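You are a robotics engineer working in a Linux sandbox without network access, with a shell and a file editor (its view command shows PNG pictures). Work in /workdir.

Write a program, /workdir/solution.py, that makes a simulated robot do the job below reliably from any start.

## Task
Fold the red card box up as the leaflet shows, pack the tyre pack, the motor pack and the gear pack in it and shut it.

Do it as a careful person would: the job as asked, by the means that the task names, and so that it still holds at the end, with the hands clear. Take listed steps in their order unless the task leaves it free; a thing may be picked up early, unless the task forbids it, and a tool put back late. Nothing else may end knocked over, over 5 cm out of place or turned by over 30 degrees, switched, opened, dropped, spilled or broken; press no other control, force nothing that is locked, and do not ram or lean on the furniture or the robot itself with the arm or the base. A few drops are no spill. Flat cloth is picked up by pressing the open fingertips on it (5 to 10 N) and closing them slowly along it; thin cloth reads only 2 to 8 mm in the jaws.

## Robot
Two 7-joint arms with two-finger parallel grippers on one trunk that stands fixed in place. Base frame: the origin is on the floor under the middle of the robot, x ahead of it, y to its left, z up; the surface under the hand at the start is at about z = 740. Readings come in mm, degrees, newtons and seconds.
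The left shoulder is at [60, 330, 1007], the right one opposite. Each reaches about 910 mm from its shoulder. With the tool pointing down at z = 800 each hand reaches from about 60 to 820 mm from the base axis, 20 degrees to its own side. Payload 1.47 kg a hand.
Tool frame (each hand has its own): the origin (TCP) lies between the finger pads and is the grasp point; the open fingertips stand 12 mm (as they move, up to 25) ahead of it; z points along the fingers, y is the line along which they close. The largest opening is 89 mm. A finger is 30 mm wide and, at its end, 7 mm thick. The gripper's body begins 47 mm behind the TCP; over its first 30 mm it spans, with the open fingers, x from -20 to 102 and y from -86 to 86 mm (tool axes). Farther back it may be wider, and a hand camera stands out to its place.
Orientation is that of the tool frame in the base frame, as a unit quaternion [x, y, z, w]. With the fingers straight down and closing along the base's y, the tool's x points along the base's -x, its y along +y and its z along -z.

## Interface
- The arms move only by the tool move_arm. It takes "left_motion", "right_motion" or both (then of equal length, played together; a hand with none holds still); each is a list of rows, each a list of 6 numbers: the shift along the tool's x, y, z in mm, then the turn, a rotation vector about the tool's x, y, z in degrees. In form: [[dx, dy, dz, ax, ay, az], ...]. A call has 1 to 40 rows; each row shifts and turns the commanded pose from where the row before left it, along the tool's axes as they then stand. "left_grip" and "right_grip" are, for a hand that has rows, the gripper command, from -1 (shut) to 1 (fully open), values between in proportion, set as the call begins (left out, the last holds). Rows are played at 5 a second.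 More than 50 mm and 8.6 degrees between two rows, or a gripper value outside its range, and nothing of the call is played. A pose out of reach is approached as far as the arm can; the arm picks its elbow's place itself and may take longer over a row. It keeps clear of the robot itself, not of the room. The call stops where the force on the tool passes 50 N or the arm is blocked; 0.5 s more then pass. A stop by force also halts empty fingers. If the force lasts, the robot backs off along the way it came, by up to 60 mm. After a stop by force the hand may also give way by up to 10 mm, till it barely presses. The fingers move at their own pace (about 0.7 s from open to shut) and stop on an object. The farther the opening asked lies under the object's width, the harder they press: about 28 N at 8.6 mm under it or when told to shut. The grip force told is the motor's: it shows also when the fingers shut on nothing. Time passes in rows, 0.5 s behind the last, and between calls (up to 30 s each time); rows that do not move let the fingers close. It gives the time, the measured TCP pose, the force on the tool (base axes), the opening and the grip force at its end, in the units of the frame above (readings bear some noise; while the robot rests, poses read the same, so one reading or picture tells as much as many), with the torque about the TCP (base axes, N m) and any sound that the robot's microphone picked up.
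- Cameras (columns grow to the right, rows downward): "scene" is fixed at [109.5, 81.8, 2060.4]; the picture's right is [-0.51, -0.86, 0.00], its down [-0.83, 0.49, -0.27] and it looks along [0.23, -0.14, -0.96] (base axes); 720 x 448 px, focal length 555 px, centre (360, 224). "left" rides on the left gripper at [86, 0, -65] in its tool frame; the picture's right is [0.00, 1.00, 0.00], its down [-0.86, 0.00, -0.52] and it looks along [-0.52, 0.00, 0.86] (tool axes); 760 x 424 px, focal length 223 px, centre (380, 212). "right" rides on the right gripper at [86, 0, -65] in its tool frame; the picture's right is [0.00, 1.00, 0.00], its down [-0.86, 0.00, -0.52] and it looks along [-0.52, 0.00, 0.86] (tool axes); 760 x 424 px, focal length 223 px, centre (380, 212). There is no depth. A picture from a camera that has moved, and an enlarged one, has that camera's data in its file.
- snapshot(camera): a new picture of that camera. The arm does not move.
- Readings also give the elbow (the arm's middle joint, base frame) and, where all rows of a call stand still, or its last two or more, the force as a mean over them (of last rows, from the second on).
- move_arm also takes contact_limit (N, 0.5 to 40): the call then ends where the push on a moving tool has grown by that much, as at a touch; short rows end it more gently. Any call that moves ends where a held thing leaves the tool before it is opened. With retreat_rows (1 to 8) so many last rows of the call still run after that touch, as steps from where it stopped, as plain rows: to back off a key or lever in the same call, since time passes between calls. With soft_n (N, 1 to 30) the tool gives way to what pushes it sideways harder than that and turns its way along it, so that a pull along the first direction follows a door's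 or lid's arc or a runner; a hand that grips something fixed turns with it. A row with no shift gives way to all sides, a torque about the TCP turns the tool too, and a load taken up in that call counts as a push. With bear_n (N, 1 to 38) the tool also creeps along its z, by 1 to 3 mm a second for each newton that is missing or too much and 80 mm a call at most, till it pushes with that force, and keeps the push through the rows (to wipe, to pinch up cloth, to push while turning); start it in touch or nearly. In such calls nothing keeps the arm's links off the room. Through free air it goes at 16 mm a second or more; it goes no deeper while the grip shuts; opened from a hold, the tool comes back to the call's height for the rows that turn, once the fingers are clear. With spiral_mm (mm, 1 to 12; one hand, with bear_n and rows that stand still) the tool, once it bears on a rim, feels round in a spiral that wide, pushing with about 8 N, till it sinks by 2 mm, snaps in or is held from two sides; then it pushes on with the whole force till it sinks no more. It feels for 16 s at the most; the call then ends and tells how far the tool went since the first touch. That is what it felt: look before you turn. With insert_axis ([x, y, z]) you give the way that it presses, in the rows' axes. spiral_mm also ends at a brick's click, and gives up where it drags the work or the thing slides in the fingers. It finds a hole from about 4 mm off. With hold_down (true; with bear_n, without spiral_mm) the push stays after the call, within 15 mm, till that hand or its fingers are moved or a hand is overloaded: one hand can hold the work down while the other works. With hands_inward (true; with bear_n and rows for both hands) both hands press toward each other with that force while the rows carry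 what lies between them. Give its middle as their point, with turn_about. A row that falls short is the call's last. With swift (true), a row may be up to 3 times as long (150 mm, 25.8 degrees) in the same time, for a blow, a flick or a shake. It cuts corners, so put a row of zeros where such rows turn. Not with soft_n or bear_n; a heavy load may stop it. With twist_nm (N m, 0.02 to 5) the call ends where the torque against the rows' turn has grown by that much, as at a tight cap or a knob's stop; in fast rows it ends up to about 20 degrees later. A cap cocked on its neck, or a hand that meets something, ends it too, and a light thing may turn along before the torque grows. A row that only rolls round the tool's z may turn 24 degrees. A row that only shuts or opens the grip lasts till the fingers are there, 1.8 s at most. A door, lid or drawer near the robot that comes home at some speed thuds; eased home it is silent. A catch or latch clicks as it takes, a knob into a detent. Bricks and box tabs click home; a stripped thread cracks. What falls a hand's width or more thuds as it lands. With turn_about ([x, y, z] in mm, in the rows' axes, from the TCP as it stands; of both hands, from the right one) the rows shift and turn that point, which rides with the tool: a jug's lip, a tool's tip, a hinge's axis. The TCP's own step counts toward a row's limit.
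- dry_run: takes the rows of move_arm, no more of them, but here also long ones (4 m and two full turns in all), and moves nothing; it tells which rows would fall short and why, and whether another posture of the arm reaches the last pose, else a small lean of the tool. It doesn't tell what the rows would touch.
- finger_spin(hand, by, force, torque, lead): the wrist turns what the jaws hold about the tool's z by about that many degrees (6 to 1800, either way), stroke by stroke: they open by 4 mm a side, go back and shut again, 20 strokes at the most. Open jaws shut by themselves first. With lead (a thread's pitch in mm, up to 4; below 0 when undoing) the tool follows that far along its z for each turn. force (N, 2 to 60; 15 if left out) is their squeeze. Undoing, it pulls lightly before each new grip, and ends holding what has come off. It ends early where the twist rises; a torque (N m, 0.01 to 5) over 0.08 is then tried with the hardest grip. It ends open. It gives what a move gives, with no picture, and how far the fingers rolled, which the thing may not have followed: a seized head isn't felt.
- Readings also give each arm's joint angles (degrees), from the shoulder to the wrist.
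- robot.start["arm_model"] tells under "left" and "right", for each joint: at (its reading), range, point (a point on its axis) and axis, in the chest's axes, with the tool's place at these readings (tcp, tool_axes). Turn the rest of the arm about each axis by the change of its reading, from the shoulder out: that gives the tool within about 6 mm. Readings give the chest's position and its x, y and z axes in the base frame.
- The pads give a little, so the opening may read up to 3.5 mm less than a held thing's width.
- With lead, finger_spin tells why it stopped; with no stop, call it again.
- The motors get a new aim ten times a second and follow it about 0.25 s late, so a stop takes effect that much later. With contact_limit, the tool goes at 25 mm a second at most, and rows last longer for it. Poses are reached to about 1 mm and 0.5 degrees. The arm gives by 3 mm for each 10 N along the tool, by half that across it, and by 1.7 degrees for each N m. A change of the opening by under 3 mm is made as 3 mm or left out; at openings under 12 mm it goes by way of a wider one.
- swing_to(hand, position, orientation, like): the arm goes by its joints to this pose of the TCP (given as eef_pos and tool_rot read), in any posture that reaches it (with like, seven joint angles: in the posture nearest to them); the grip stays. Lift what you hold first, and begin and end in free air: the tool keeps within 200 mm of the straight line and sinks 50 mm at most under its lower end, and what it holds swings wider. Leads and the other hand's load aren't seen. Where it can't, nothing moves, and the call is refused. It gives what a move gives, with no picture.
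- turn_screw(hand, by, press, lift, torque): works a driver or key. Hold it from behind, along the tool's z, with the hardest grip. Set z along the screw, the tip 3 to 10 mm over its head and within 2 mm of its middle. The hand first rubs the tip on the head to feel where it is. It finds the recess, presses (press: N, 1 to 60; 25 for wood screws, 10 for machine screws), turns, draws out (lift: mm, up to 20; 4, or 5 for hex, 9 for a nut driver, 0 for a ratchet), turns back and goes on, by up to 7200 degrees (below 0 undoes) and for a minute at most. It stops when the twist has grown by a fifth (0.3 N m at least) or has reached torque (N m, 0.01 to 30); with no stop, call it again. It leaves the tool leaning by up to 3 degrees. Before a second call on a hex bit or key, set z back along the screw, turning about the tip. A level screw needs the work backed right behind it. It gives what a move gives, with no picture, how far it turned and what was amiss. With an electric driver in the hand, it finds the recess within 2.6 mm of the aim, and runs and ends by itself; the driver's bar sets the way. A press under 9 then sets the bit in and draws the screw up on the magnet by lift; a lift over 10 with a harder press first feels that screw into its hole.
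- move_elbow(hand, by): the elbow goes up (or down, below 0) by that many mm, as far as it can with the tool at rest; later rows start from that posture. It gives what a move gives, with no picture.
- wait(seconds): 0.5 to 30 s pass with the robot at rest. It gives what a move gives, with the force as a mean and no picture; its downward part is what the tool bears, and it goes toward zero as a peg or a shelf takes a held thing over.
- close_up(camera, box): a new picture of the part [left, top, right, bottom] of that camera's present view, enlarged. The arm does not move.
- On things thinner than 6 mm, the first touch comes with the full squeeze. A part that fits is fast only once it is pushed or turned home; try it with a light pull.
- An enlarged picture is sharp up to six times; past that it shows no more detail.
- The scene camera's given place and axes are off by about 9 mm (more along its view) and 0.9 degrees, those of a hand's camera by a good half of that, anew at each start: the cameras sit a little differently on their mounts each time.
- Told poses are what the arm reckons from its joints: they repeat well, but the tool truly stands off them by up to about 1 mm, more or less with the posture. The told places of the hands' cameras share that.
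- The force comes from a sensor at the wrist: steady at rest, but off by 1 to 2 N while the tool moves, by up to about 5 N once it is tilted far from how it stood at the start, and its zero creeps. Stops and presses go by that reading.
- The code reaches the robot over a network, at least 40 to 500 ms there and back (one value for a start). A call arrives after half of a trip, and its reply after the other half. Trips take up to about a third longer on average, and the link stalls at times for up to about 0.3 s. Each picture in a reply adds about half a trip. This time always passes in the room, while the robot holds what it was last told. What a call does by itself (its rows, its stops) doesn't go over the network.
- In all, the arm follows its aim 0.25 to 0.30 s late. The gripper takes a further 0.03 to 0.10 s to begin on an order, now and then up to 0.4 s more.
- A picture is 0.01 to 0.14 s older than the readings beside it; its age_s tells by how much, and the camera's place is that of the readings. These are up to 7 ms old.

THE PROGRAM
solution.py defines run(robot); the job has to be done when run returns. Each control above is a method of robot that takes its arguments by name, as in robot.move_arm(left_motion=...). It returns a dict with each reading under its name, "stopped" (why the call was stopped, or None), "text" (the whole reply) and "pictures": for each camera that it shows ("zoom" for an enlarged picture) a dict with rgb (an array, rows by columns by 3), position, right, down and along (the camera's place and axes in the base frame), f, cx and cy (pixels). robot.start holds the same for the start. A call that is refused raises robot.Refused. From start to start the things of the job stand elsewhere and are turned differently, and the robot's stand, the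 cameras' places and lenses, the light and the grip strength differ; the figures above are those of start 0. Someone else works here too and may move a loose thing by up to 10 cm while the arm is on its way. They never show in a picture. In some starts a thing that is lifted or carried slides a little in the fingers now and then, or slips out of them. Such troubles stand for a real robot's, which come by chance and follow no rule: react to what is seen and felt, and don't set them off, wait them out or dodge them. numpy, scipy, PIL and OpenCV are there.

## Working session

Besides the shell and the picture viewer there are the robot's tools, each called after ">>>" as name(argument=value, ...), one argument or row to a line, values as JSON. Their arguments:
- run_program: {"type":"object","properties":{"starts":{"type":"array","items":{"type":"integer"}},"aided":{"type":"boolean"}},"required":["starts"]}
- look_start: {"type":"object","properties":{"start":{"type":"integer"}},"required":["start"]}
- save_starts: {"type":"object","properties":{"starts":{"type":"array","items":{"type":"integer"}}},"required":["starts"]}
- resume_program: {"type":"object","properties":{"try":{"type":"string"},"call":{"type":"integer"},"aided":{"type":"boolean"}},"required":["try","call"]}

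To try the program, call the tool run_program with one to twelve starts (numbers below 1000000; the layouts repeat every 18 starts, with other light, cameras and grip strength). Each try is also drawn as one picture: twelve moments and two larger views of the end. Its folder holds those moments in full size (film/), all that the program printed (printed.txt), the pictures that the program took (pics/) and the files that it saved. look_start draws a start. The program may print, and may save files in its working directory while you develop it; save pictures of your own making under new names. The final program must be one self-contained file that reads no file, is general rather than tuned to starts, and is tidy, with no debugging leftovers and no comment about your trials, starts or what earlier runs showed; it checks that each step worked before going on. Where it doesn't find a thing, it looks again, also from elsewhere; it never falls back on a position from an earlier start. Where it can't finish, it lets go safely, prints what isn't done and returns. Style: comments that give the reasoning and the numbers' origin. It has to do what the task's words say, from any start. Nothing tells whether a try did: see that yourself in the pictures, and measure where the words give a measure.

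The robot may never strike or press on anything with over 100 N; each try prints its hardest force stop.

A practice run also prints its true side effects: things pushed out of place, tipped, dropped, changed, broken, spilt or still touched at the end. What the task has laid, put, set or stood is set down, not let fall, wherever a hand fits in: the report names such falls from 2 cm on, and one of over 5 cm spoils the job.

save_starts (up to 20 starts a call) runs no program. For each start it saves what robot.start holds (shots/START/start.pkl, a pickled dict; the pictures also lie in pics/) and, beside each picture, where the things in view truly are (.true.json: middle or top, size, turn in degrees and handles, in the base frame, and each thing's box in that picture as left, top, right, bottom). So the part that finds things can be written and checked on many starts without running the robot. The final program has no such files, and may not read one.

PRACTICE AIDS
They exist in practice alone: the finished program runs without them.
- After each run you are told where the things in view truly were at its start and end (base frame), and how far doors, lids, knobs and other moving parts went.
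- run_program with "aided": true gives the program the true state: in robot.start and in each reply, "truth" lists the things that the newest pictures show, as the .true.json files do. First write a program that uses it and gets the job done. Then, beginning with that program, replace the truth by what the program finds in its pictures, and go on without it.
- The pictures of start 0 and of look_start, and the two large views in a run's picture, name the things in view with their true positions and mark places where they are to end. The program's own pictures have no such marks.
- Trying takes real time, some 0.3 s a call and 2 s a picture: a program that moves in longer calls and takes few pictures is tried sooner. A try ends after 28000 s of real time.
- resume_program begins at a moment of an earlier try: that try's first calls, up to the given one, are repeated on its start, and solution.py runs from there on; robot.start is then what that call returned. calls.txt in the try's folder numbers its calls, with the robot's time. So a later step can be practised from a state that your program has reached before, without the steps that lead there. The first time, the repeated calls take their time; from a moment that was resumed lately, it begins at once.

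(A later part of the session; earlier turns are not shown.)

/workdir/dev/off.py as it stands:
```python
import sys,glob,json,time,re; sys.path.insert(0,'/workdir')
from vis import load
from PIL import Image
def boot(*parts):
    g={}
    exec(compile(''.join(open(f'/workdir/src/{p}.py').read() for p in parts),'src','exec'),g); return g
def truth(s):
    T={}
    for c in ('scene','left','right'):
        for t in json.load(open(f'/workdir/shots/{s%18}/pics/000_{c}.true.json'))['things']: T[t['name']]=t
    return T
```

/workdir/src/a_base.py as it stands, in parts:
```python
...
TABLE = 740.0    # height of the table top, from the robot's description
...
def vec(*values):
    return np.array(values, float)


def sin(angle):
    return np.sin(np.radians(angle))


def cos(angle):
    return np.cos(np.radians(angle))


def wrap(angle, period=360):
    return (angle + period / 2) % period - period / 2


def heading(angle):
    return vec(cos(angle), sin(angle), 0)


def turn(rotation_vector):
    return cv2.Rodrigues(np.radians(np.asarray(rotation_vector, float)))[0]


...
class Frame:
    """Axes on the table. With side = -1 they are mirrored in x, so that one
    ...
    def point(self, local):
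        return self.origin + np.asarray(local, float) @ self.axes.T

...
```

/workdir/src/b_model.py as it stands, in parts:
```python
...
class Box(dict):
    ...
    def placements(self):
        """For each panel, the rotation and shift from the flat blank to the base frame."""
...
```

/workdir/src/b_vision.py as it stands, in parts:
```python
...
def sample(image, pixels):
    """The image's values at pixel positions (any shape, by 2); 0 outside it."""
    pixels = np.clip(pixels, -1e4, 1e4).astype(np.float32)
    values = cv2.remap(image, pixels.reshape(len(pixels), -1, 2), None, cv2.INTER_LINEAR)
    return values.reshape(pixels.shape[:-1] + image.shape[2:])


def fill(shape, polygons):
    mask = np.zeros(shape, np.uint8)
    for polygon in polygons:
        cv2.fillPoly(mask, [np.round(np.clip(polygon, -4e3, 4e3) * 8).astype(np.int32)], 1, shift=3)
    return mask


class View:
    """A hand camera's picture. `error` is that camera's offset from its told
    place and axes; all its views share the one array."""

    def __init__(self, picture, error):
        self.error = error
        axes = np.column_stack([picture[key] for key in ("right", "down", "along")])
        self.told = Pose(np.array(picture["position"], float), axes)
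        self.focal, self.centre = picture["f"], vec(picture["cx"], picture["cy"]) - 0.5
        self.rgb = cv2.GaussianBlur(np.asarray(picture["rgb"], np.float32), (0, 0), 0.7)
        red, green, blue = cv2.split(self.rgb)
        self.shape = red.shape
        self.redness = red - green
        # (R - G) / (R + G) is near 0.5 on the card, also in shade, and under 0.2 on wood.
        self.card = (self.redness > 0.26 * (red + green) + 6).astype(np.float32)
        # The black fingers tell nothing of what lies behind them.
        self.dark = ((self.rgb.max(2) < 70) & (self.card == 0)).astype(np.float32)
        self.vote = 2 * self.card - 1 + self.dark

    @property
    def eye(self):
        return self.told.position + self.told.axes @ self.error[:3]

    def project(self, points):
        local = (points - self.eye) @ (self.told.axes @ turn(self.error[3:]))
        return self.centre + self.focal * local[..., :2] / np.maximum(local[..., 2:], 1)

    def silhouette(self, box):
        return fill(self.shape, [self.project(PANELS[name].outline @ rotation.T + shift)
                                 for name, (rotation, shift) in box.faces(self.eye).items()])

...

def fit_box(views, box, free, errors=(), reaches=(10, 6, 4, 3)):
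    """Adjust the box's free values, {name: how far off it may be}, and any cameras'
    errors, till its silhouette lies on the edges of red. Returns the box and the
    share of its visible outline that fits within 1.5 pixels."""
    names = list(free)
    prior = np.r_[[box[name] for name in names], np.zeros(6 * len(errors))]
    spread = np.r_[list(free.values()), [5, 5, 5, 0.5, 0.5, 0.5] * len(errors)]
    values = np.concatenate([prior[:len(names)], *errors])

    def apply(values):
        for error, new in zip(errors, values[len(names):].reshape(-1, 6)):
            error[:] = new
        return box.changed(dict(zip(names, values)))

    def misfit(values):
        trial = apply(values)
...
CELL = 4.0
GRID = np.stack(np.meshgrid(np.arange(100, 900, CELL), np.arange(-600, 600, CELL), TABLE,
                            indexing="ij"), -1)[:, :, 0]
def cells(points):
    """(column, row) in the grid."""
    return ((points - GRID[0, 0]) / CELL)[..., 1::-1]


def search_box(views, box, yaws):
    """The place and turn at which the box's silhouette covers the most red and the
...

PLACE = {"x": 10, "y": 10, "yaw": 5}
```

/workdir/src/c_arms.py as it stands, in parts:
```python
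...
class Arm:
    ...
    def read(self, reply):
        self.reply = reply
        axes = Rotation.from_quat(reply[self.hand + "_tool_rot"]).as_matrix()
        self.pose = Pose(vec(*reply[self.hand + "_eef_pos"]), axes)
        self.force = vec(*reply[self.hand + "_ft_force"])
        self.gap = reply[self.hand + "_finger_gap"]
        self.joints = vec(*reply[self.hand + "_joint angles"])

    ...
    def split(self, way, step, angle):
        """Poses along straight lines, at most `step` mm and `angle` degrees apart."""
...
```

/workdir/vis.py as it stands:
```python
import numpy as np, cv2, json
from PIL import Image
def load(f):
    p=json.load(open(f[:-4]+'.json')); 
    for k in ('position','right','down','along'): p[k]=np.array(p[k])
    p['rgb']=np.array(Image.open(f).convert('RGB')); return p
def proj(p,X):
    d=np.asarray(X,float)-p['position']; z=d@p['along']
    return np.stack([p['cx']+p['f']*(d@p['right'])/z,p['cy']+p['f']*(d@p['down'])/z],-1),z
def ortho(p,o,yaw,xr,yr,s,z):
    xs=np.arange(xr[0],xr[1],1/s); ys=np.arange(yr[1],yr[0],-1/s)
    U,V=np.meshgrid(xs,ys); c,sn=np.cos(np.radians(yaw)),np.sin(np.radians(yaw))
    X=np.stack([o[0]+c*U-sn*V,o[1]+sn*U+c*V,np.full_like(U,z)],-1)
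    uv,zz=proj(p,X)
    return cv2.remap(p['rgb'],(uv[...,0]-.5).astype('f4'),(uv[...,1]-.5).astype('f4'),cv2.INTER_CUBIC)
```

```bash
cd /workdir; python3 - <<'E'
s=open('src/b_vision.py').read()
s=s.replace('''class View:
    """A hand camera's picture. `error` is that camera's offset from its told
    place and axes; all its views share the one array."""

    def __init__(self, picture, error):
        self.error = error
''','''class Camera:
    """What is learnt about a hand's camera during the survey."""

    def __init__(self):
        self.error = np.zeros(6)        # shift and turn from its told place and axes
        self.table_hue = np.zeros(2)    # log(R / G) and log(B / G) of the bare table


class View:
    """A picture from a hand's camera."""

    def __init__(self, picture, camera):
        self.camera = camera
''')
s=s.replace('''        self.vote = 2 * self.card - 1 + self.dark
''','''        self.vote = 2 * self.card - 1 + self.dark
        self.hue = np.log(np.dstack([red + 4, blue + 4]) / (green + 4)[..., None])
''')
s=s.replace("self.error[:3]","self.camera.error[:3]").replace("turn(self.error[3:])","turn(self.camera.error[3:])")
s=s.replace("def fit_box(views, box, free, errors=(), reaches","def fit_box(views, box, free, cameras=(), reaches")
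s=s.replace("6 * len(errors)","6 * len(cameras)").replace("* len(errors)]","* len(cameras)]").replace("[prior[:len(names)], *errors]","[prior[:len(names)]] + [camera.error for camera in cameras]")
s=s.replace('''        for error, new in zip(errors, values[len(names):].reshape(-1, 6)):
            error[:] = new
''','''        for camera, error in zip(cameras, values[len(names):].reshape(-1, 6)):
            camera.error = error
''')
s=s.replace('''    def silhouette(self, box):''','''    def on_table(self, pixel, height):
        """The point at this height over the table that a pixel shows."""
        axes = self.told.axes @ turn(self.camera.error[3:])
        ray = axes @ np.r_[(pixel - self.centre) / self.focal, 1]
        return self.eye + ray * (TABLE + height - self.eye[2]) / min(ray[2], -1e-3)

    def tints(self):
        """How much redder and how much bluer than the table each pixel is."""
        return cv2.split((self.hue - self.camera.table_hue).astype(np.float32))

    def silhouette(self, box):''')
s+='''def grown(mask, distance):
    """A mask of cells, widened by a distance."""
    return cv2.distanceTransform((mask == 0).astype(np.uint8), cv2.DIST_L2, 5) * CELL <= distance


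def area(frame, left, right, near, far):
    """The cells of a rectangle in a frame."""
    corners = [(left, near, 0), (right, near, 0), (right, far, 0), (left, far, 0)]
    return fill(GRID.shape[:2], [cells(frame.point(corners))]) > 0


def footprint(box):
    """The cells under the box."""
    return fill(GRID.shape[:2], [cells(PANELS[name].outline @ rotation.T + shift)
                                 for name, (rotation, shift) in box.placements().items()]) > 0


def map_table(views, box):
    """(top, bare): the cells of the table's top, and those of them that some view
    shows empty or that lie under the blank."""
    blank = grown(footprint(box), 8)
    ring = GRID[grown(blank, 25) & ~blank]
    for camera in {view.camera for view in views}:
        hues = np.vstack([sample(view.hue, view.project(ring))
                          for view in views if view.camera is camera])
        camera.table_hue = np.median(hues[hues.any(1)], 0)
    bare = np.zeros(GRID.shape[:2], bool)
    for view in views:
        # The floor is redder by 0.12 or more; the wall and the leaflets are bluer by 0.15.
        redder, bluer = (cv2.blur(tint, (3, 3)) for tint in view.tints())
        same = ((abs(redder) < 0.045) & (abs(bluer) < 0.07)) * (1 - view.dark)
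        bare |= sample(cv2.morphologyEx(same, cv2.MORPH_OPEN, np.ones((7, 7))),
                       view.project(GRID)) > 0.5
    labels = cv2.connectedComponents((bare | blank).astype(np.uint8))[1]
    bare &= labels == np.median(labels[blank])
    top = fill(bare.shape, [cv2.convexHull(cv2.findNonZero(bare.astype(np.uint8)))[:, 0]]) > 0
    return top, bare | blank & top


# The packs in the order of the task, with their measured sizes.
PACK_SIZES = {"tyre": (56, 44, 22), "motor": (50, 30, 24), "gear": (48, 28, 20)}


class Pack(namedtuple("Pack", "name x y yaw size")):
    """A pack on the table; the yaw is that of its length."""

    def frame(self):
        return Frame(self.x, self.y, self.yaw)

    def footprint(self, margin=0):
        length, width = vec(*self.size[:2]) / 2 + margin
        return area(self.frame(), -length, length, -width, width)

    def corners(self):
        return self.frame().point(np.array(list(product((-.5, .5), (-.5, .5), (0, 1)))) * self.size)


def pack_blobs(view, name):
    """Convex outlines of all patches of the pack's colour, with their white labels.
    The limits lie halfway between the table's hue and the pack's."""
    redder, bluer = view.tints()
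    colour = {"tyre": (bluer < -0.55) & (redder > -0.1) & (redder < 0.4),
              "motor": (redder < -0.3) & (bluer < 0.3),
              "gear": (redder < -0.25) & (bluer > 0.5)}[name] & (view.rgb.max(2) > 35)
    white = (bluer > 0.12) & (abs(redder) < 0.15) & (view.rgb.min(2) > 80)
    colour = cv2.morphologyEx(colour.astype(np.uint8), cv2.MORPH_CLOSE, np.ones((5, 5)))
    joined = cv2.morphologyEx(colour | white, cv2.MORPH_CLOSE, np.ones((3, 3)))
    count, labels, stats, _ = cv2.connectedComponentsWithStats(joined)
    for label in np.flatnonzero(np.bincount(labels[colour > 0], minlength=count) > 40):
        left, top, width, height, _ = stats[label]
        if min(left, top) > 0 and left + width < view.shape[1] and top + height < view.shape[0]:
            yield cv2.convexHull(cv2.findNonZero((labels == label).astype(np.uint8)))[:, 0]


def see_packs(view, name):
    """[(misfit in mm, pack)] for each patch whose outline is that of this pack."""
    size = PACK_SIZES[name]
    directions = np.array([heading(angle)[:2] for angle in range(0, 360, 15)]).T
    found = []
    for hull in pack_blobs(view, name):
        middle = view.on_table(hull.mean(0), size[2] / 2)
        scale = (middle - view.eye) @ view.told.axes[:, 2] / view.focal    # mm per pixel
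        extent = (hull @ directions).max(0)

        def misfit(values):
            outline = view.project(Pack(name, *values[:3], size).corners())
            # The fourth value lets blur widen the patch, by about a pixel.
            return np.r_[(outline @ directions).max(0) + values[3] - extent, values[3]] * scale

        guesses = [np.r_[middle[:2], yaw, 0] for yaw in range(0, 180, 15)]
        guesses.sort(key=lambda guess: np.abs(misfit(guess)).mean())
        if np.abs(misfit(guesses[0])).mean() < 9:
            fit = min((least_squares(misfit, guess, loss="soft_l1", max_nfev=15)
                       for guess in guesses[:3]), key=lambda result: result.cost)
            found.append((np.abs(fit.fun).mean(), Pack(name, *fit.x[:3], size)))
    return [(misfit, pack) for misfit, pack in found if misfit < 2]


'''
s=s.replace('PLACE = {"x": 10, "y": 10, "yaw": 5}\n\n\n','')
s=s.replace('def fit_box(','PLACE = {"x": 10, "y": 10, "yaw": 5}\n\n\ndef fit_box(')
open('src/b_vision.py','w').write(s)
E
cat > dev/t5.py <<'E'
from off import *
globals().update(boot('a_base','b_model','b_vision'))
np.set_printoptions(precision=1,suppress=True,linewidth=200)
ims=[]
for s in range(12):
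    E={h:Camera() for h in ('right','left')}
    V=[View(load(f),E[f.split('_')[-1][:-4]]) for f in sorted(glob.glob(f'runs/036_start{s}/pics/*.png')) if '/000_' not in f]
    b0=search_box(V,Box(x=450,y=0),range(0,360,4))
    b,q=fit_box(V,b0,PLACE,list(E.values()),(10,8,6,4,3,3))
    top,bare=map_table(V,b); im=np.dstack([top*120+footprint(b)*100,bare*150,top*0]).astype('u1'); T=truth(s); t0=time.time(); o=[]
    for n in PACK_SIZES:
        t=T[n+' pack']; c=[]
        for v in V:
            for m,p in see_packs(v,n): im[p.footprint(),2]=255; c.append((m,p.x-t['centre'][0],p.y-t['centre'][1],wrap(p.yaw-t['yaw'],180)))
        c=np.array(c); g=np.hypot(c[:,1],c[:,2])<15
        o.append('%s n%d mis%.1f-%.1f worst%s false%s'%(n[0],g.sum(),c[g,0].min(),c[g,0].max(),abs(c[g,1:]).max(0),c[~g,:3].round(1).tolist() or ''))
    rows=np.flatnonzero(top[:,150]); r2=np.flatnonzero(bare[:,140:160].all(1))
    print(s,*o,'edge',GRID[rows[0],0,0],'foot',GRID[r2[-1],0,0],'%.1f'%(time.time()-t0))
    ims.append(im[::-1,::-1])
Image.fromarray(np.vstack([np.hstack(ims[i:i+4]) for i in (0,4,8)])).save('pics/a.png')
E
python3 dev/t5.py
```

```text
0 t n4 mis0.5-1.7 worst[3.6 2.2 2.7] false m n4 mis0.7-1.2 worst[1.5 2.3 1.5] false g n2 mis1.1-1.1 worst[1.8 2.2 5.4] false edge 200.0 foot 772.0 0.7
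1 t n4 mis0.5-1.9 worst[2.  1.3 9.4] false m n4 mis0.6-1.7 worst[3.3 1.8 1.9] false g n4 mis0.6-1.8 worst[2.1 1.2 1.5] false edge 216.0 foot 752.0 0.6
2 t n5 mis0.6-2.0 worst[3.1 2.9 4.5] false m n4 mis0.6-1.3 worst[1.4 2.9 3.5] false g n3 mis1.0-1.4 worst[4.5 1.4 5.7] false edge 156.0 foot 664.0 0.6
3 t n3 mis0.5-0.8 worst[0.6 1.  0.8] false m n3 mis0.8-1.7 worst[1.9 3.2 3.7] false g n3 mis0.7-1.3 worst[0.8 2.3 3.4] false edge 248.0 foot 816.0 0.6
4 t n2 mis0.8-0.9 worst[2.  1.7 1.5] false m n2 mis1.1-1.5 worst[6.2 2.8 6.1] false g n3 mis1.7-1.8 worst[4.5 3.3 4.2] false edge 172.0 foot 652.0 0.6
5 t n1 mis1.9-1.9 worst[0.  1.6 2. ] false m n3 mis1.0-1.5 worst[2.7 1.  7.2] false g n3 mis0.6-1.4 worst[1.2 0.9 4.7] false edge 240.0 foot 760.0 0.6
6 t n1 mis1.9-1.9 worst[5.1 8.3 0.3] false m n2 mis1.0-1.8 worst[3.3 5.8 2.6] false g n4 mis1.1-2.0 worst[5.5 1.9 5.3] false edge 228.0 foot 752.0 0.6
7 t n2 mis0.8-1.9 worst[3.8 1.1 1.9] false m n2 mis1.3-1.5 worst[4.6 1.1 1.2] false g n4 mis0.4-1.3 worst[2.8 1.6 1.6] false edge 224.0 foot 760.0 0.6
8 t n5 mis0.6-1.6 worst[3.1 3.  1.9] false m n1 mis0.8-0.8 worst[0.8 3.5 1. ] false g n3 mis0.4-0.9 worst[4.  2.9 3.5] false edge 256.0 foot 816.0 0.6
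9 t n1 mis0.5-0.5 worst[0.7 1.8 1.6] false m n2 mis0.6-1.1 worst[1.4 2.8 1.4] false g n4 mis0.6-1.0 worst[0.9 3.2 2.4] false edge 156.0 foot 668.0 0.6
10 t n2 mis0.6-1.4 worst[1.6 0.6 1.6] false m n2 mis0.7-1.0 worst[1.4 1.1 1.6] false g n2 mis0.8-0.9 worst[1.9 0.9 1.7] false edge 156.0 foot 676.0 0.6
11 t n1 mis1.9-1.9 worst[2.7 1.5 0.1] false m n4 mis0.4-0.9 worst[1.8 2.7 1.7] false g n4 mis0.8-1.3 worst[3.7 3.8 4.4] false edge 228.0 foot 752.0 0.6
```

View /workdir/pics/a.png

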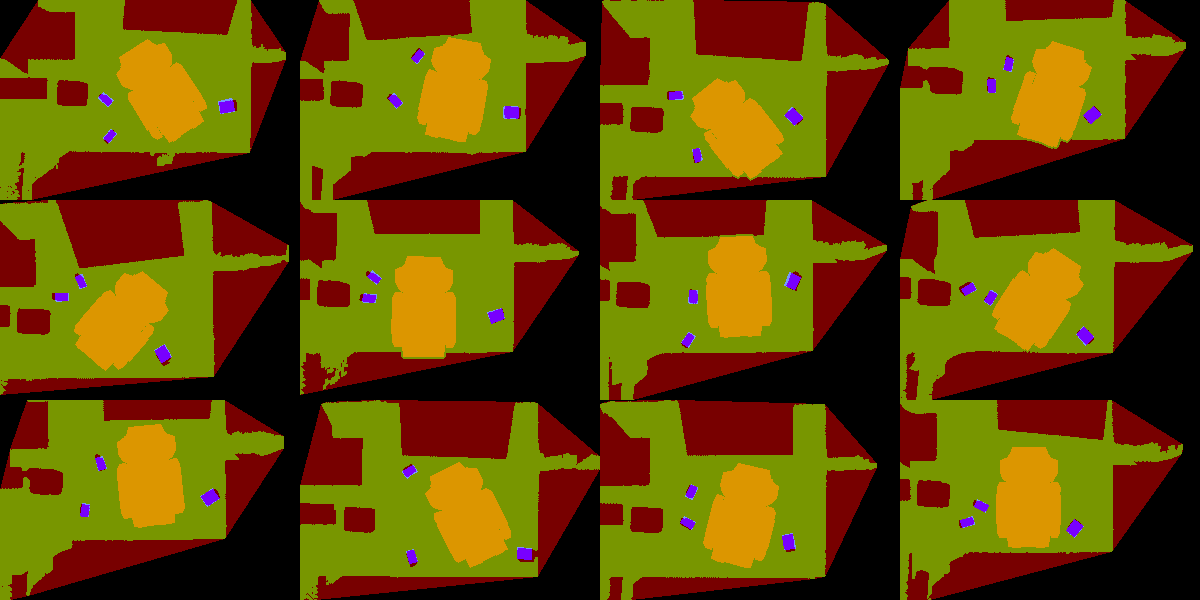

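```bash
cd /workdir; cat > dev/t4.py <<'E'
from off import *
globals().update(boot('a_base','b_model','b_vision'))
C={n:[] for n in PACK_SIZES}
for s in (4,5,6,7,11,9):
    T=truth(s); E={h:Camera() for h in ('right','left')}
    V=[View(load(f),E[f.split('_')[-1][:-4]]) for f in sorted(glob.glob(f'runs/036_start{s}/pics/*.png')) if '/000_' not in f]
    b,q=fit_box(V,search_box(V,Box(x=450,y=0),range(0,360,4)),PLACE,list(E.values()),(10,8,6,4,3,3)); map_table(V,b)
    for n in PACK_SIZES:
        t=T[n+' pack']
        for v in V:
            c=np.array(t['centre']); u=v.project(c); d=(c-v.eye)@v.told.axes[:,2]; w=int(223*50/d); x0,y0=int(u[0])-w,int(u[1])-w
            if not(w<u[0]<760-w and w<u[1]<270): continue
            k=130/(2*w); im=cv2.resize(v.rgb[y0:y0+2*w,x0:x0+2*w].astype('u1'),(130,130),interpolation=cv2.INTER_CUBIC)
            r,bl=v.tints(); im2=np.clip(np.stack([128+r*300,128+0*r,128+bl*600],-1),0,255).astype('u1'); im2=cv2.resize(im2[y0:y0+2*w,x0:x0+2*w],(130,130))
            for h in pack_blobs(v,n): cv2.polylines(im,[((h-[x0,y0]+.5)*k).astype('i4')],True,(255,0,255),1)
            m=[m for m,p in see_packs(v,n) if np.hypot(p.x-c[0],p.y-c[1])<20]
            C[n].append((m[0] if m else 9,np.vstack([im,im2])))
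rows=[np.hstack([c[1] for c in sorted(C[n],key=lambda x:-x[0])[:10]]) for n in C]
Image.fromarray(np.vstack(rows)).save('pics/a.png')
E
python3 dev/t4.py
```

```text
(no output)
```

View /workdir/pics/a.png

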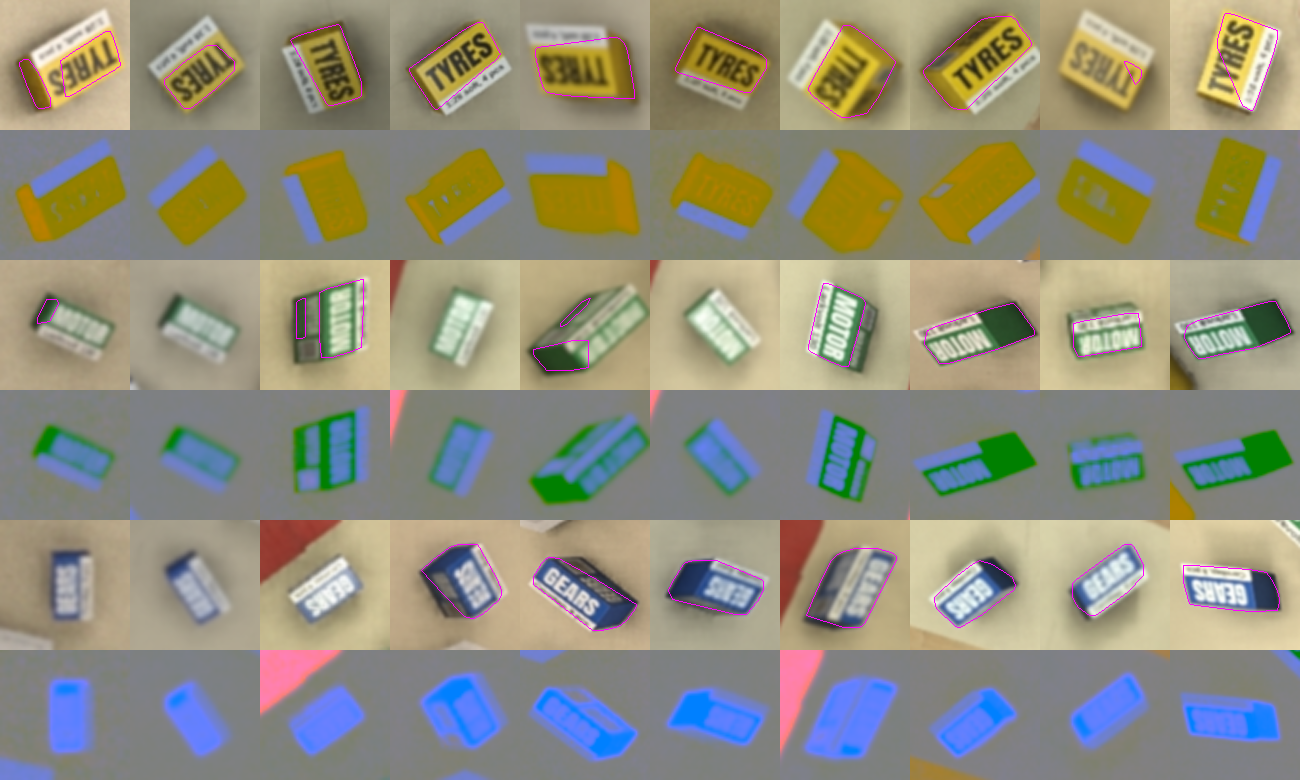

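```bash
cd /workdir; python3 - <<'E'
s=open('src/b_vision.py').read()
a=s.index('def pack_blobs'); b=s.index('def see_packs')
s=s[:a]+'''def pack_colour(view, name):
    """The pixels of a pack's colour. Gloss pales it, so the limits lie near the
    table's hue; they keep out the wooden floor, the card and the black fingers."""
    redder, bluer = view.tints()
    if name == "tyre":
        return bluer < -0.15 - 2 * np.maximum(redder, 0)
    if name == "motor":
        return (redder < -0.09) & (bluer < 0.03 - redder)
    return (bluer > 0.3) & (redder < -0.08) & (view.rgb[..., 2] > 45)


def pack_blobs(view, name):
    """Convex outlines of all patches of the pack's colour, with their white labels."""
    redder, bluer = view.tints()
    colour = pack_colour(view, name)
    white = (bluer > 0.08) & (redder < 0.1) & (view.rgb.max(2) > 55)
    joined = cv2.morphologyEx((colour | white).astype(np.uint8), cv2.MORPH_OPEN, np.ones((2, 2)))
    joined = cv2.morphologyEx(joined, cv2.MORPH_CLOSE, np.ones((5, 5))) & (view.card == 0)
    count, labels, stats, _ = cv2.connectedComponentsWithStats(joined)
    coloured = np.bincount(labels[colour], minlength=count)
    for label in np.flatnonzero(coloured > 15 + 0.06 * stats[:, 4]):
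        left, top, width, height, _ = stats[label]
        if min(left, top) > 0 and left + width < view.shape[1] and top + height < view.shape[0]:
            yield cv2.convexHull(cv2.findNonZero((labels == label).astype(np.uint8)))[:, 0]


'''+s[b:]
s=s.replace("cv2.MORPH_OPEN, np.ones((2, 2)))","cv2.MORPH_OPEN, np.ones((3, 3)))")
a=s.index('    bare = np.zeros(GRID.shape[:2], bool)'); b=s.index('    top = fill(bare.shape')
s=s[:a]+'''    bare = np.zeros(GRID.shape[:2], bool)
    for view in views:
        # The floor is redder by 0.12 or more, the leaflets are bluer by 0.15. Parts of
        # the wall have the table's hue, but a step in brightness parts them from it.
        redder, bluer = (cv2.blur(tint, (3, 3)) for tint in view.tints())
        light = cv2.blur(np.log(view.rgb.sum(2) + 12), (3, 3))
        even = cv2.morphologyEx(light, cv2.MORPH_GRADIENT, np.ones((3, 3))) < 0.06
        same = ((abs(redder) < 0.04) & (abs(bluer) < 0.06) & even).astype(np.uint8)
        same = cv2.morphologyEx(same, cv2.MORPH_OPEN, np.ones((7, 7)))
        labels = sample(cv2.connectedComponents(same)[1].astype(np.float32), view.project(GRID))
        near, counts = np.unique(labels[ring & (labels > 0)], return_counts=True)
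        bare |= np.isin(labels, near[counts > 40])
'''+s[b:]
s=s.replace("ring = GRID[grown(blank, 25) & ~blank]","ring = grown(blank, 25) & ~blank").replace("view.project(ring)","view.project(GRID[ring])")
open('src/b_vision.py','w').write(s)
E
python3 dev/t5.py
```

```text
0 t n5 mis0.5-1.2 worst[3.3 1.1 1.8] false[[1.4, 26.2, 484.7], [1.5, 26.6, 484.3]] m n5 mis0.5-0.8 worst[2.  2.2 2.3] false g n3 mis0.9-1.3 worst[1.  2.1 3. ] false edge 268.0 foot 756.0 0.6
1 t n5 mis0.5-0.8 worst[0.7 1.7 2.7] false[[2.0, 48.4, 463.1], [1.6, 48.3, 463.2]] m n5 mis0.5-0.9 worst[2.5 2.3 1.6] false g n3 mis0.7-0.8 worst[2.1 0.8 1.8] false edge 140.0 foot 744.0 0.5
2 t n5 mis0.5-0.8 worst[1.4 3.5 1.9] false[[2.0, 88.0, 467.4], [1.8, 84.6, 468.0]] m n5 mis0.5-0.8 worst[1.8 0.5 1.8] false g n3 mis0.7-1.1 worst[2.1 0.8 4. ] false edge 184.0 foot 656.0 0.6
3 t n5 mis0.5-1.1 worst[0.8 1.  2. ] false[[1.7, 116.4, 402.4]] m n4 mis0.5-0.9 worst[0.6 2.5 4. ] false g n4 mis0.6-0.7 worst[1.  1.4 3.3] false edge 148.0 foot 804.0 0.5
4 t n4 mis0.6-0.8 worst[1.9 2.  2. ] false m n4 mis0.6-0.8 worst[5.3 3.8 3.4] false g n4 mis0.5-1.3 worst[4.1 3.3 1.9] false edge 184.0 foot 644.0 0.5
5 t n5 mis0.5-1.2 worst[1.6 3.7 1.5] false m n5 mis0.5-0.9 worst[1.5 2.8 2.6] false g n4 mis0.4-1.2 worst[1.7 1.1 2.6] false edge 292.0 foot 748.0 0.5
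6 t n4 mis0.5-1.0 worst[3.7 3.  1.2] false[[1.6, -58.7, 404.5]] m n5 mis0.6-1.0 worst[3.9 3.1 2.1] false g n3 mis0.7-1.6 worst[4.9 1.1 5.3] false edge 192.0 foot 744.0 0.5
7 t n3 mis0.7-1.3 worst[3.8 2.2 4. ] false m n4 mis0.5-0.8 worst[4.2 1.  1.3] false g n5 mis0.4-0.8 worst[2.8 1.7 3.4] false edge 144.0 foot 748.0 0.5
8 t n5 mis0.4-1.0 worst[3.2 1.5 2.3] false[[1.6, 137.6, 436.8]] m n3 mis0.5-1.0 worst[2.4 3.8 0.2] false g n5 mis0.4-0.8 worst[4.2 2.9 3.3] false edge 184.0 foot 804.0 0.6
9 t n2 mis0.5-0.6 worst[0.6 1.6 1.3] false m n2 mis0.6-0.6 worst[1.5 1.5 1. ] false g n4 mis0.6-1.0 worst[1.3 2.4 2.6] false edge 196.0 foot 656.0 0.5
10 t n3 mis0.6-1.3 worst[1.2 0.8 0.6] false m n4 mis0.5-1.0 worst[1.6 1.2 1.4] false g n5 mis0.6-1.0 worst[1.2 2.1 8. ] false edge 192.0 foot 664.0 0.6
11 t n3 mis0.7-1.5 worst[2.8 1.2 2.3] false[[1.6, 87.1, 372.5], [1.5, 87.6, 372.7]] m n5 mis0.4-0.8 worst[1.1 3.2 1.5] false g n4 mis0.7-0.9 worst[3.1 3.1 3.7] false edge 188.0 foot 740.0 0.6
```

View /workdir/pics/a.png

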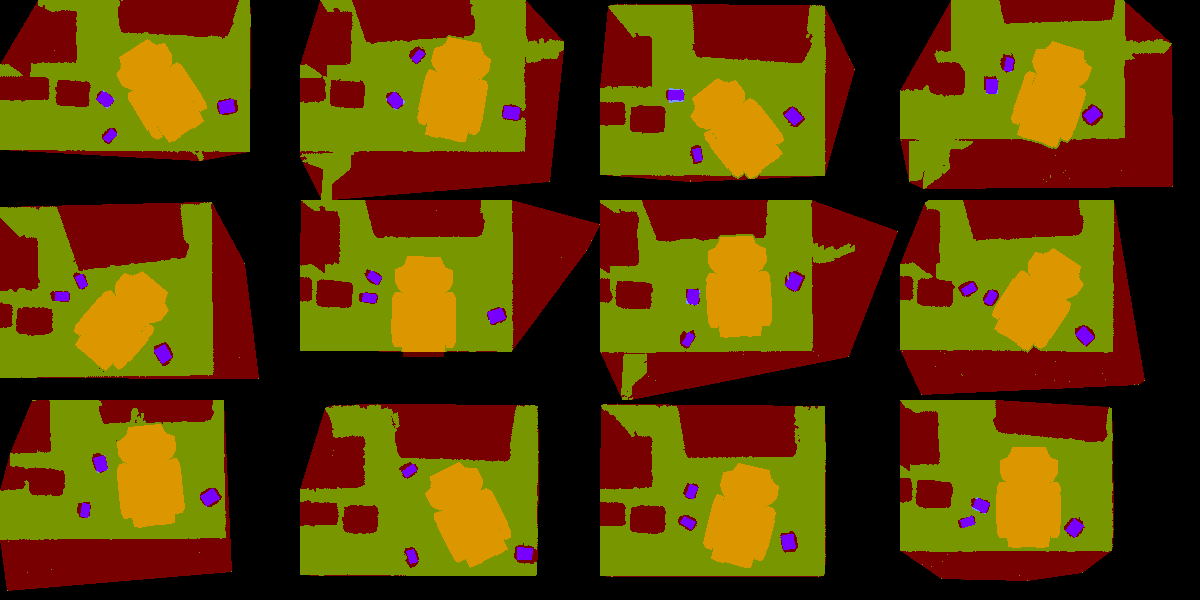

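```bash
cd /workdir; python3 - <<'E'
s=open('src/b_vision.py').read()
a=s.index('    bare = np.zeros(GRID.shape[:2], bool)'); b=s.index('    top = fill(bare.shape')
s=s[:a]+'''    seen = agreed = 0
    for view in views:
        # The floor is redder by 0.12 or more, the leaflets are bluer by 0.15. Parts of
        # the wall have the table's hue, but lie behind other cells in each view.
        redder, bluer = (cv2.blur(tint, (5, 5)) for tint in view.tints())
        same = (abs(redder) < 0.045) & (abs(bluer) < 0.07) & (view.dark == 0)
        pixels = view.project(GRID)
        clear = sample(view.past_fingers, pixels) > 0.99
        seen, agreed = seen + clear, agreed + clear * sample(same.astype(np.float32), pixels)
    bare = (agreed > 0.55 * seen) & (seen > 1)
    labels = cv2.connectedComponents(grown(~grown(~bare & ~blank, 12), 12).astype(np.uint8))[1]
    bare &= labels == np.median(labels[blank])
'''+s[b:]
s=s.replace('''        self.vote = 2''','''        self.past_fingers = np.ones(self.shape, np.float32)
        self.past_fingers[265:, :300] = self.past_fingers[265:, 460:] = self.past_fingers[395:] = 0
        self.vote = 2''')
open('src/b_vision.py','w').write(s)
E
python3 dev/t5.py | sed 's/.*edge/edge/' | tr '\n' ';'
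```

```text
edge 288.0 foot 768.0 0.5;edge 288.0 foot 752.0 0.5;edge 192.0 foot 664.0 0.6;edge 336.0 foot 816.0 0.5;edge 188.0 foot 652.0 0.5;edge 288.0 foot 760.0 0.5;edge 288.0 foot 752.0 0.5;edge 288.0 foot 760.0 0.5;edge 336.0 foot 816.0 0.5;edge 192.0 foot 668.0 0.5;edge 188.0 foot 676.0 0.5;edge 288.0 foot 752.0 0.6;
```

View /workdir/pics/a.png

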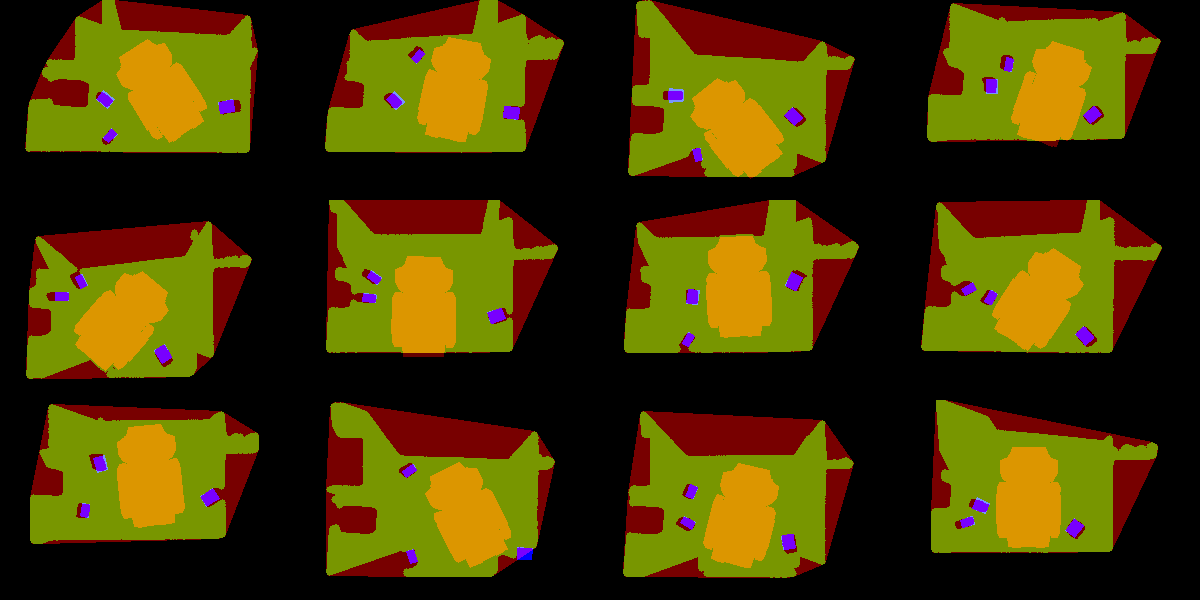

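```bash
cd /workdir; python3 - <<'E'
s=open('src/b_vision.py').read()
a=s.index('    seen = agreed = 0'); b=s.index('# The packs in the order')
s=s[:a]+'''    seen = agreed = 0
    for view in views:
        # The floor is redder by 0.12 or more, the leaflets are bluer by 0.15.
        redder, bluer = (cv2.blur(tint, (5, 5)) for tint in view.tints())
        same = (abs(redder) < 0.045) & (abs(bluer) < 0.07)
        pixels = view.project(GRID)
        clear = sample(1 - view.dark, pixels) > 0.99
        seen, agreed = seen + clear, agreed + clear * sample(same.astype(np.float32), pixels)
    bare = grown(~grown(agreed <= 0.4 * seen, 8), 8)
    # Patches of the wall have the table's hue too, so each straight edge of the
    # table is put where most rows of cells end.
    x, y = GRID[..., 0], GRID[..., 1]
    known = bare | blank
    rows, columns = known.sum(1) > 50, known.sum(0) > 50
    top = x >= np.median(np.where(known, x, np.inf).min(0)[columns])
    top &= y >= np.median(np.where(known, y, np.inf).min(1)[rows])
    top &= y <= np.median(np.where(known, y, -np.inf).max(1)[rows])
    return top, top & (bare | grown(blank, 6))


'''+s[b:]
a=s.index('        self.past_fingers = '); b=s.index('        self.vote = 2'); s=s[:a]+s[b:]
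open('src/b_vision.py','w').write(s)
E
sed -i 's/^    print(s,\*o,.*/    c=np.flatnonzero(top.any(0)); print(s,*o,"edge",GRID[rows[0],0,0],"foot",GRID[r2[-1],0,0],"ends",GRID[0,c[[0,-1]],1],T["scrap tray"]["centre"][1]-710)/' dev/t5.py; python3 dev/t5.py | sed 's/.*edge/edge/' | tr '\n' ';'
```

```text
edge 288.0 foot 772.0 ends [-404.  596.] -410.0;edge 292.0 foot 752.0 ends [-304.  508.] -310.0;edge 192.0 foot 664.0 ends [-304.  544.] -310.0;Traceback (most recent call last):
  File "/workdir/dev/t5.py", line 18, in <module>
    c=np.flatnonzero(top.any(0)); print(s,*o,"edge",GRID[rows[0],0,0],"foot",GRID[r2[-1],0,0],"ends",GRID[0,c[[0,-1]],1],T["scrap tray"]["centre"][1]-710)
                                                                                                                         ~^^^^^^^^^^^^^^
KeyError: 'scrap tray'
```

View /workdir/pics/a.png

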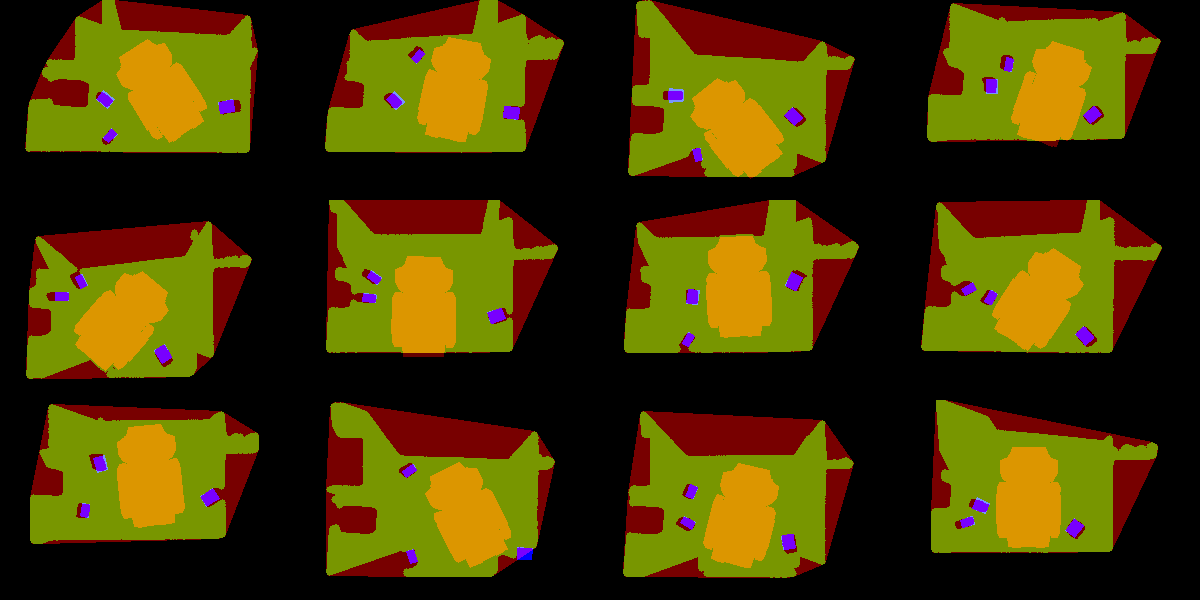

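```bash
cd /workdir; sed -i 's/,T\["scrap tray"\]\["centre"\]\[1\]-710//' dev/t5.py; python3 dev/t5.py | sed 's/.*edge/edge/' | tr '\n' ';'
```

```text
edge 288.0 foot 772.0 ends [-404.  596.];edge 292.0 foot 752.0 ends [-304.  508.];edge 192.0 foot 664.0 ends [-304.  544.];edge 340.0 foot 816.0 ends [-300.  560.];edge 188.0 foot 652.0 ends [-252.  592.];edge 288.0 foot 760.0 ends [-252.  596.];edge 288.0 foot 752.0 ends [-252.  572.];edge 292.0 foot 760.0 ends [-256.  552.];edge 340.0 foot 808.0 ends [-300.  596.];edge 192.0 foot 660.0 ends [-352.  512.];edge 192.0 foot 676.0 ends [-304.  536.];edge 292.0 foot 752.0 ends [-252.  580.];
```

View /workdir/pics/a.png

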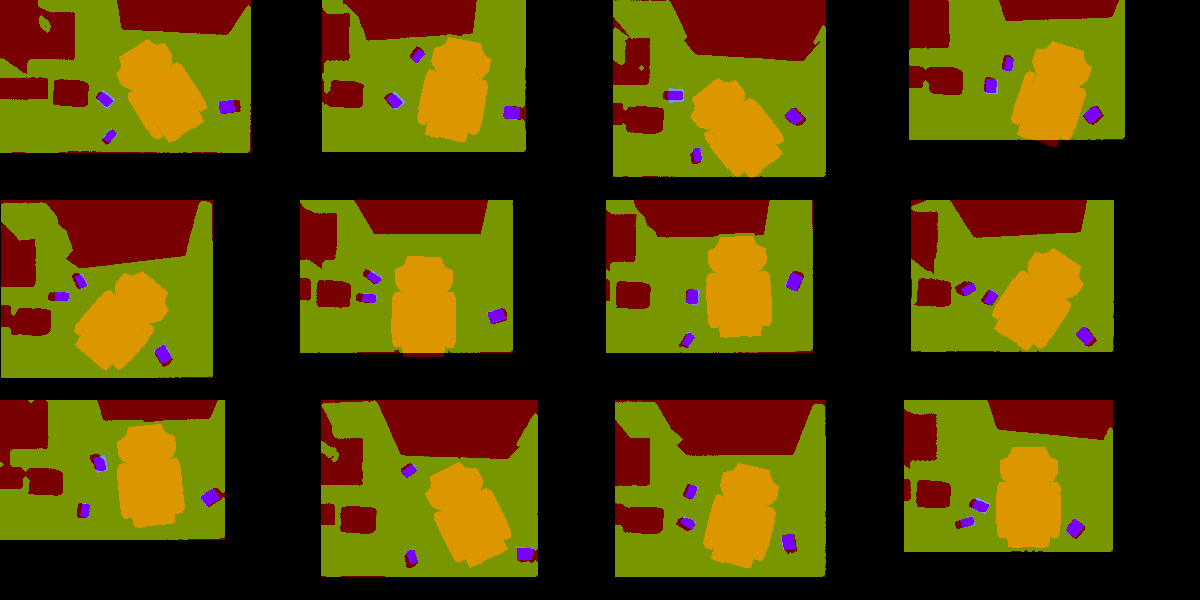

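```bash
cd /workdir; cat > dev/t6.py <<'E'
from off import *
globals().update(boot('a_base','b_model','b_vision'))
s=5; E={h:Camera() for h in ('right','left')}
V=[View(load(f),E[f.split('_')[-1][:-4]]) for f in sorted(glob.glob(f'runs/036_start{s}/pics/*.png')) if '/000_' not in f]
b,q=fit_box(V,search_box(V,Box(x=450,y=0),range(0,360,4)),PLACE,list(E.values()),(10,8,6,4,3,3))
R=[]
for lean in range(0,50,2):
  for x0 in range(735,790,3):
    u,w=np.meshgrid(np.arange(-100,250,3.),np.arange(10,200,3.)); P=np.dstack([x0+w*sin(lean),u,740+w*cos(lean)])
    I=[(sample(v.card,v.project(P)),sample(1-v.dark,v.project(P))>.99) for v in (V[0],V[1],V[3],V[4])]
    e=[np.abs(a[0]-c[0])[a[1]&c[1]] for i,a in enumerate(I) for c in I[:i]]; R.append((np.concatenate(e).mean(),lean,x0))
print(sorted(R)[:4])
E
python3 dev/t6.py; grep -l '"leaflet' shots/*/pics/*.true.json | head -3; python3 - <<'E'
import json,glob
for f in glob.glob('/workdir/shots/*/pics/*.true.json'):
    for t in json.load(open(f))['things']:
        if 'leaflet' in t['name']: print(f[15:18],t)
E
```

```text
[(np.float32(0.01741418), 36, 744), (np.float32(0.017695256), 40, 735), (np.float32(0.01810386), 32, 750), (np.float32(0.018133577), 34, 744)]
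```

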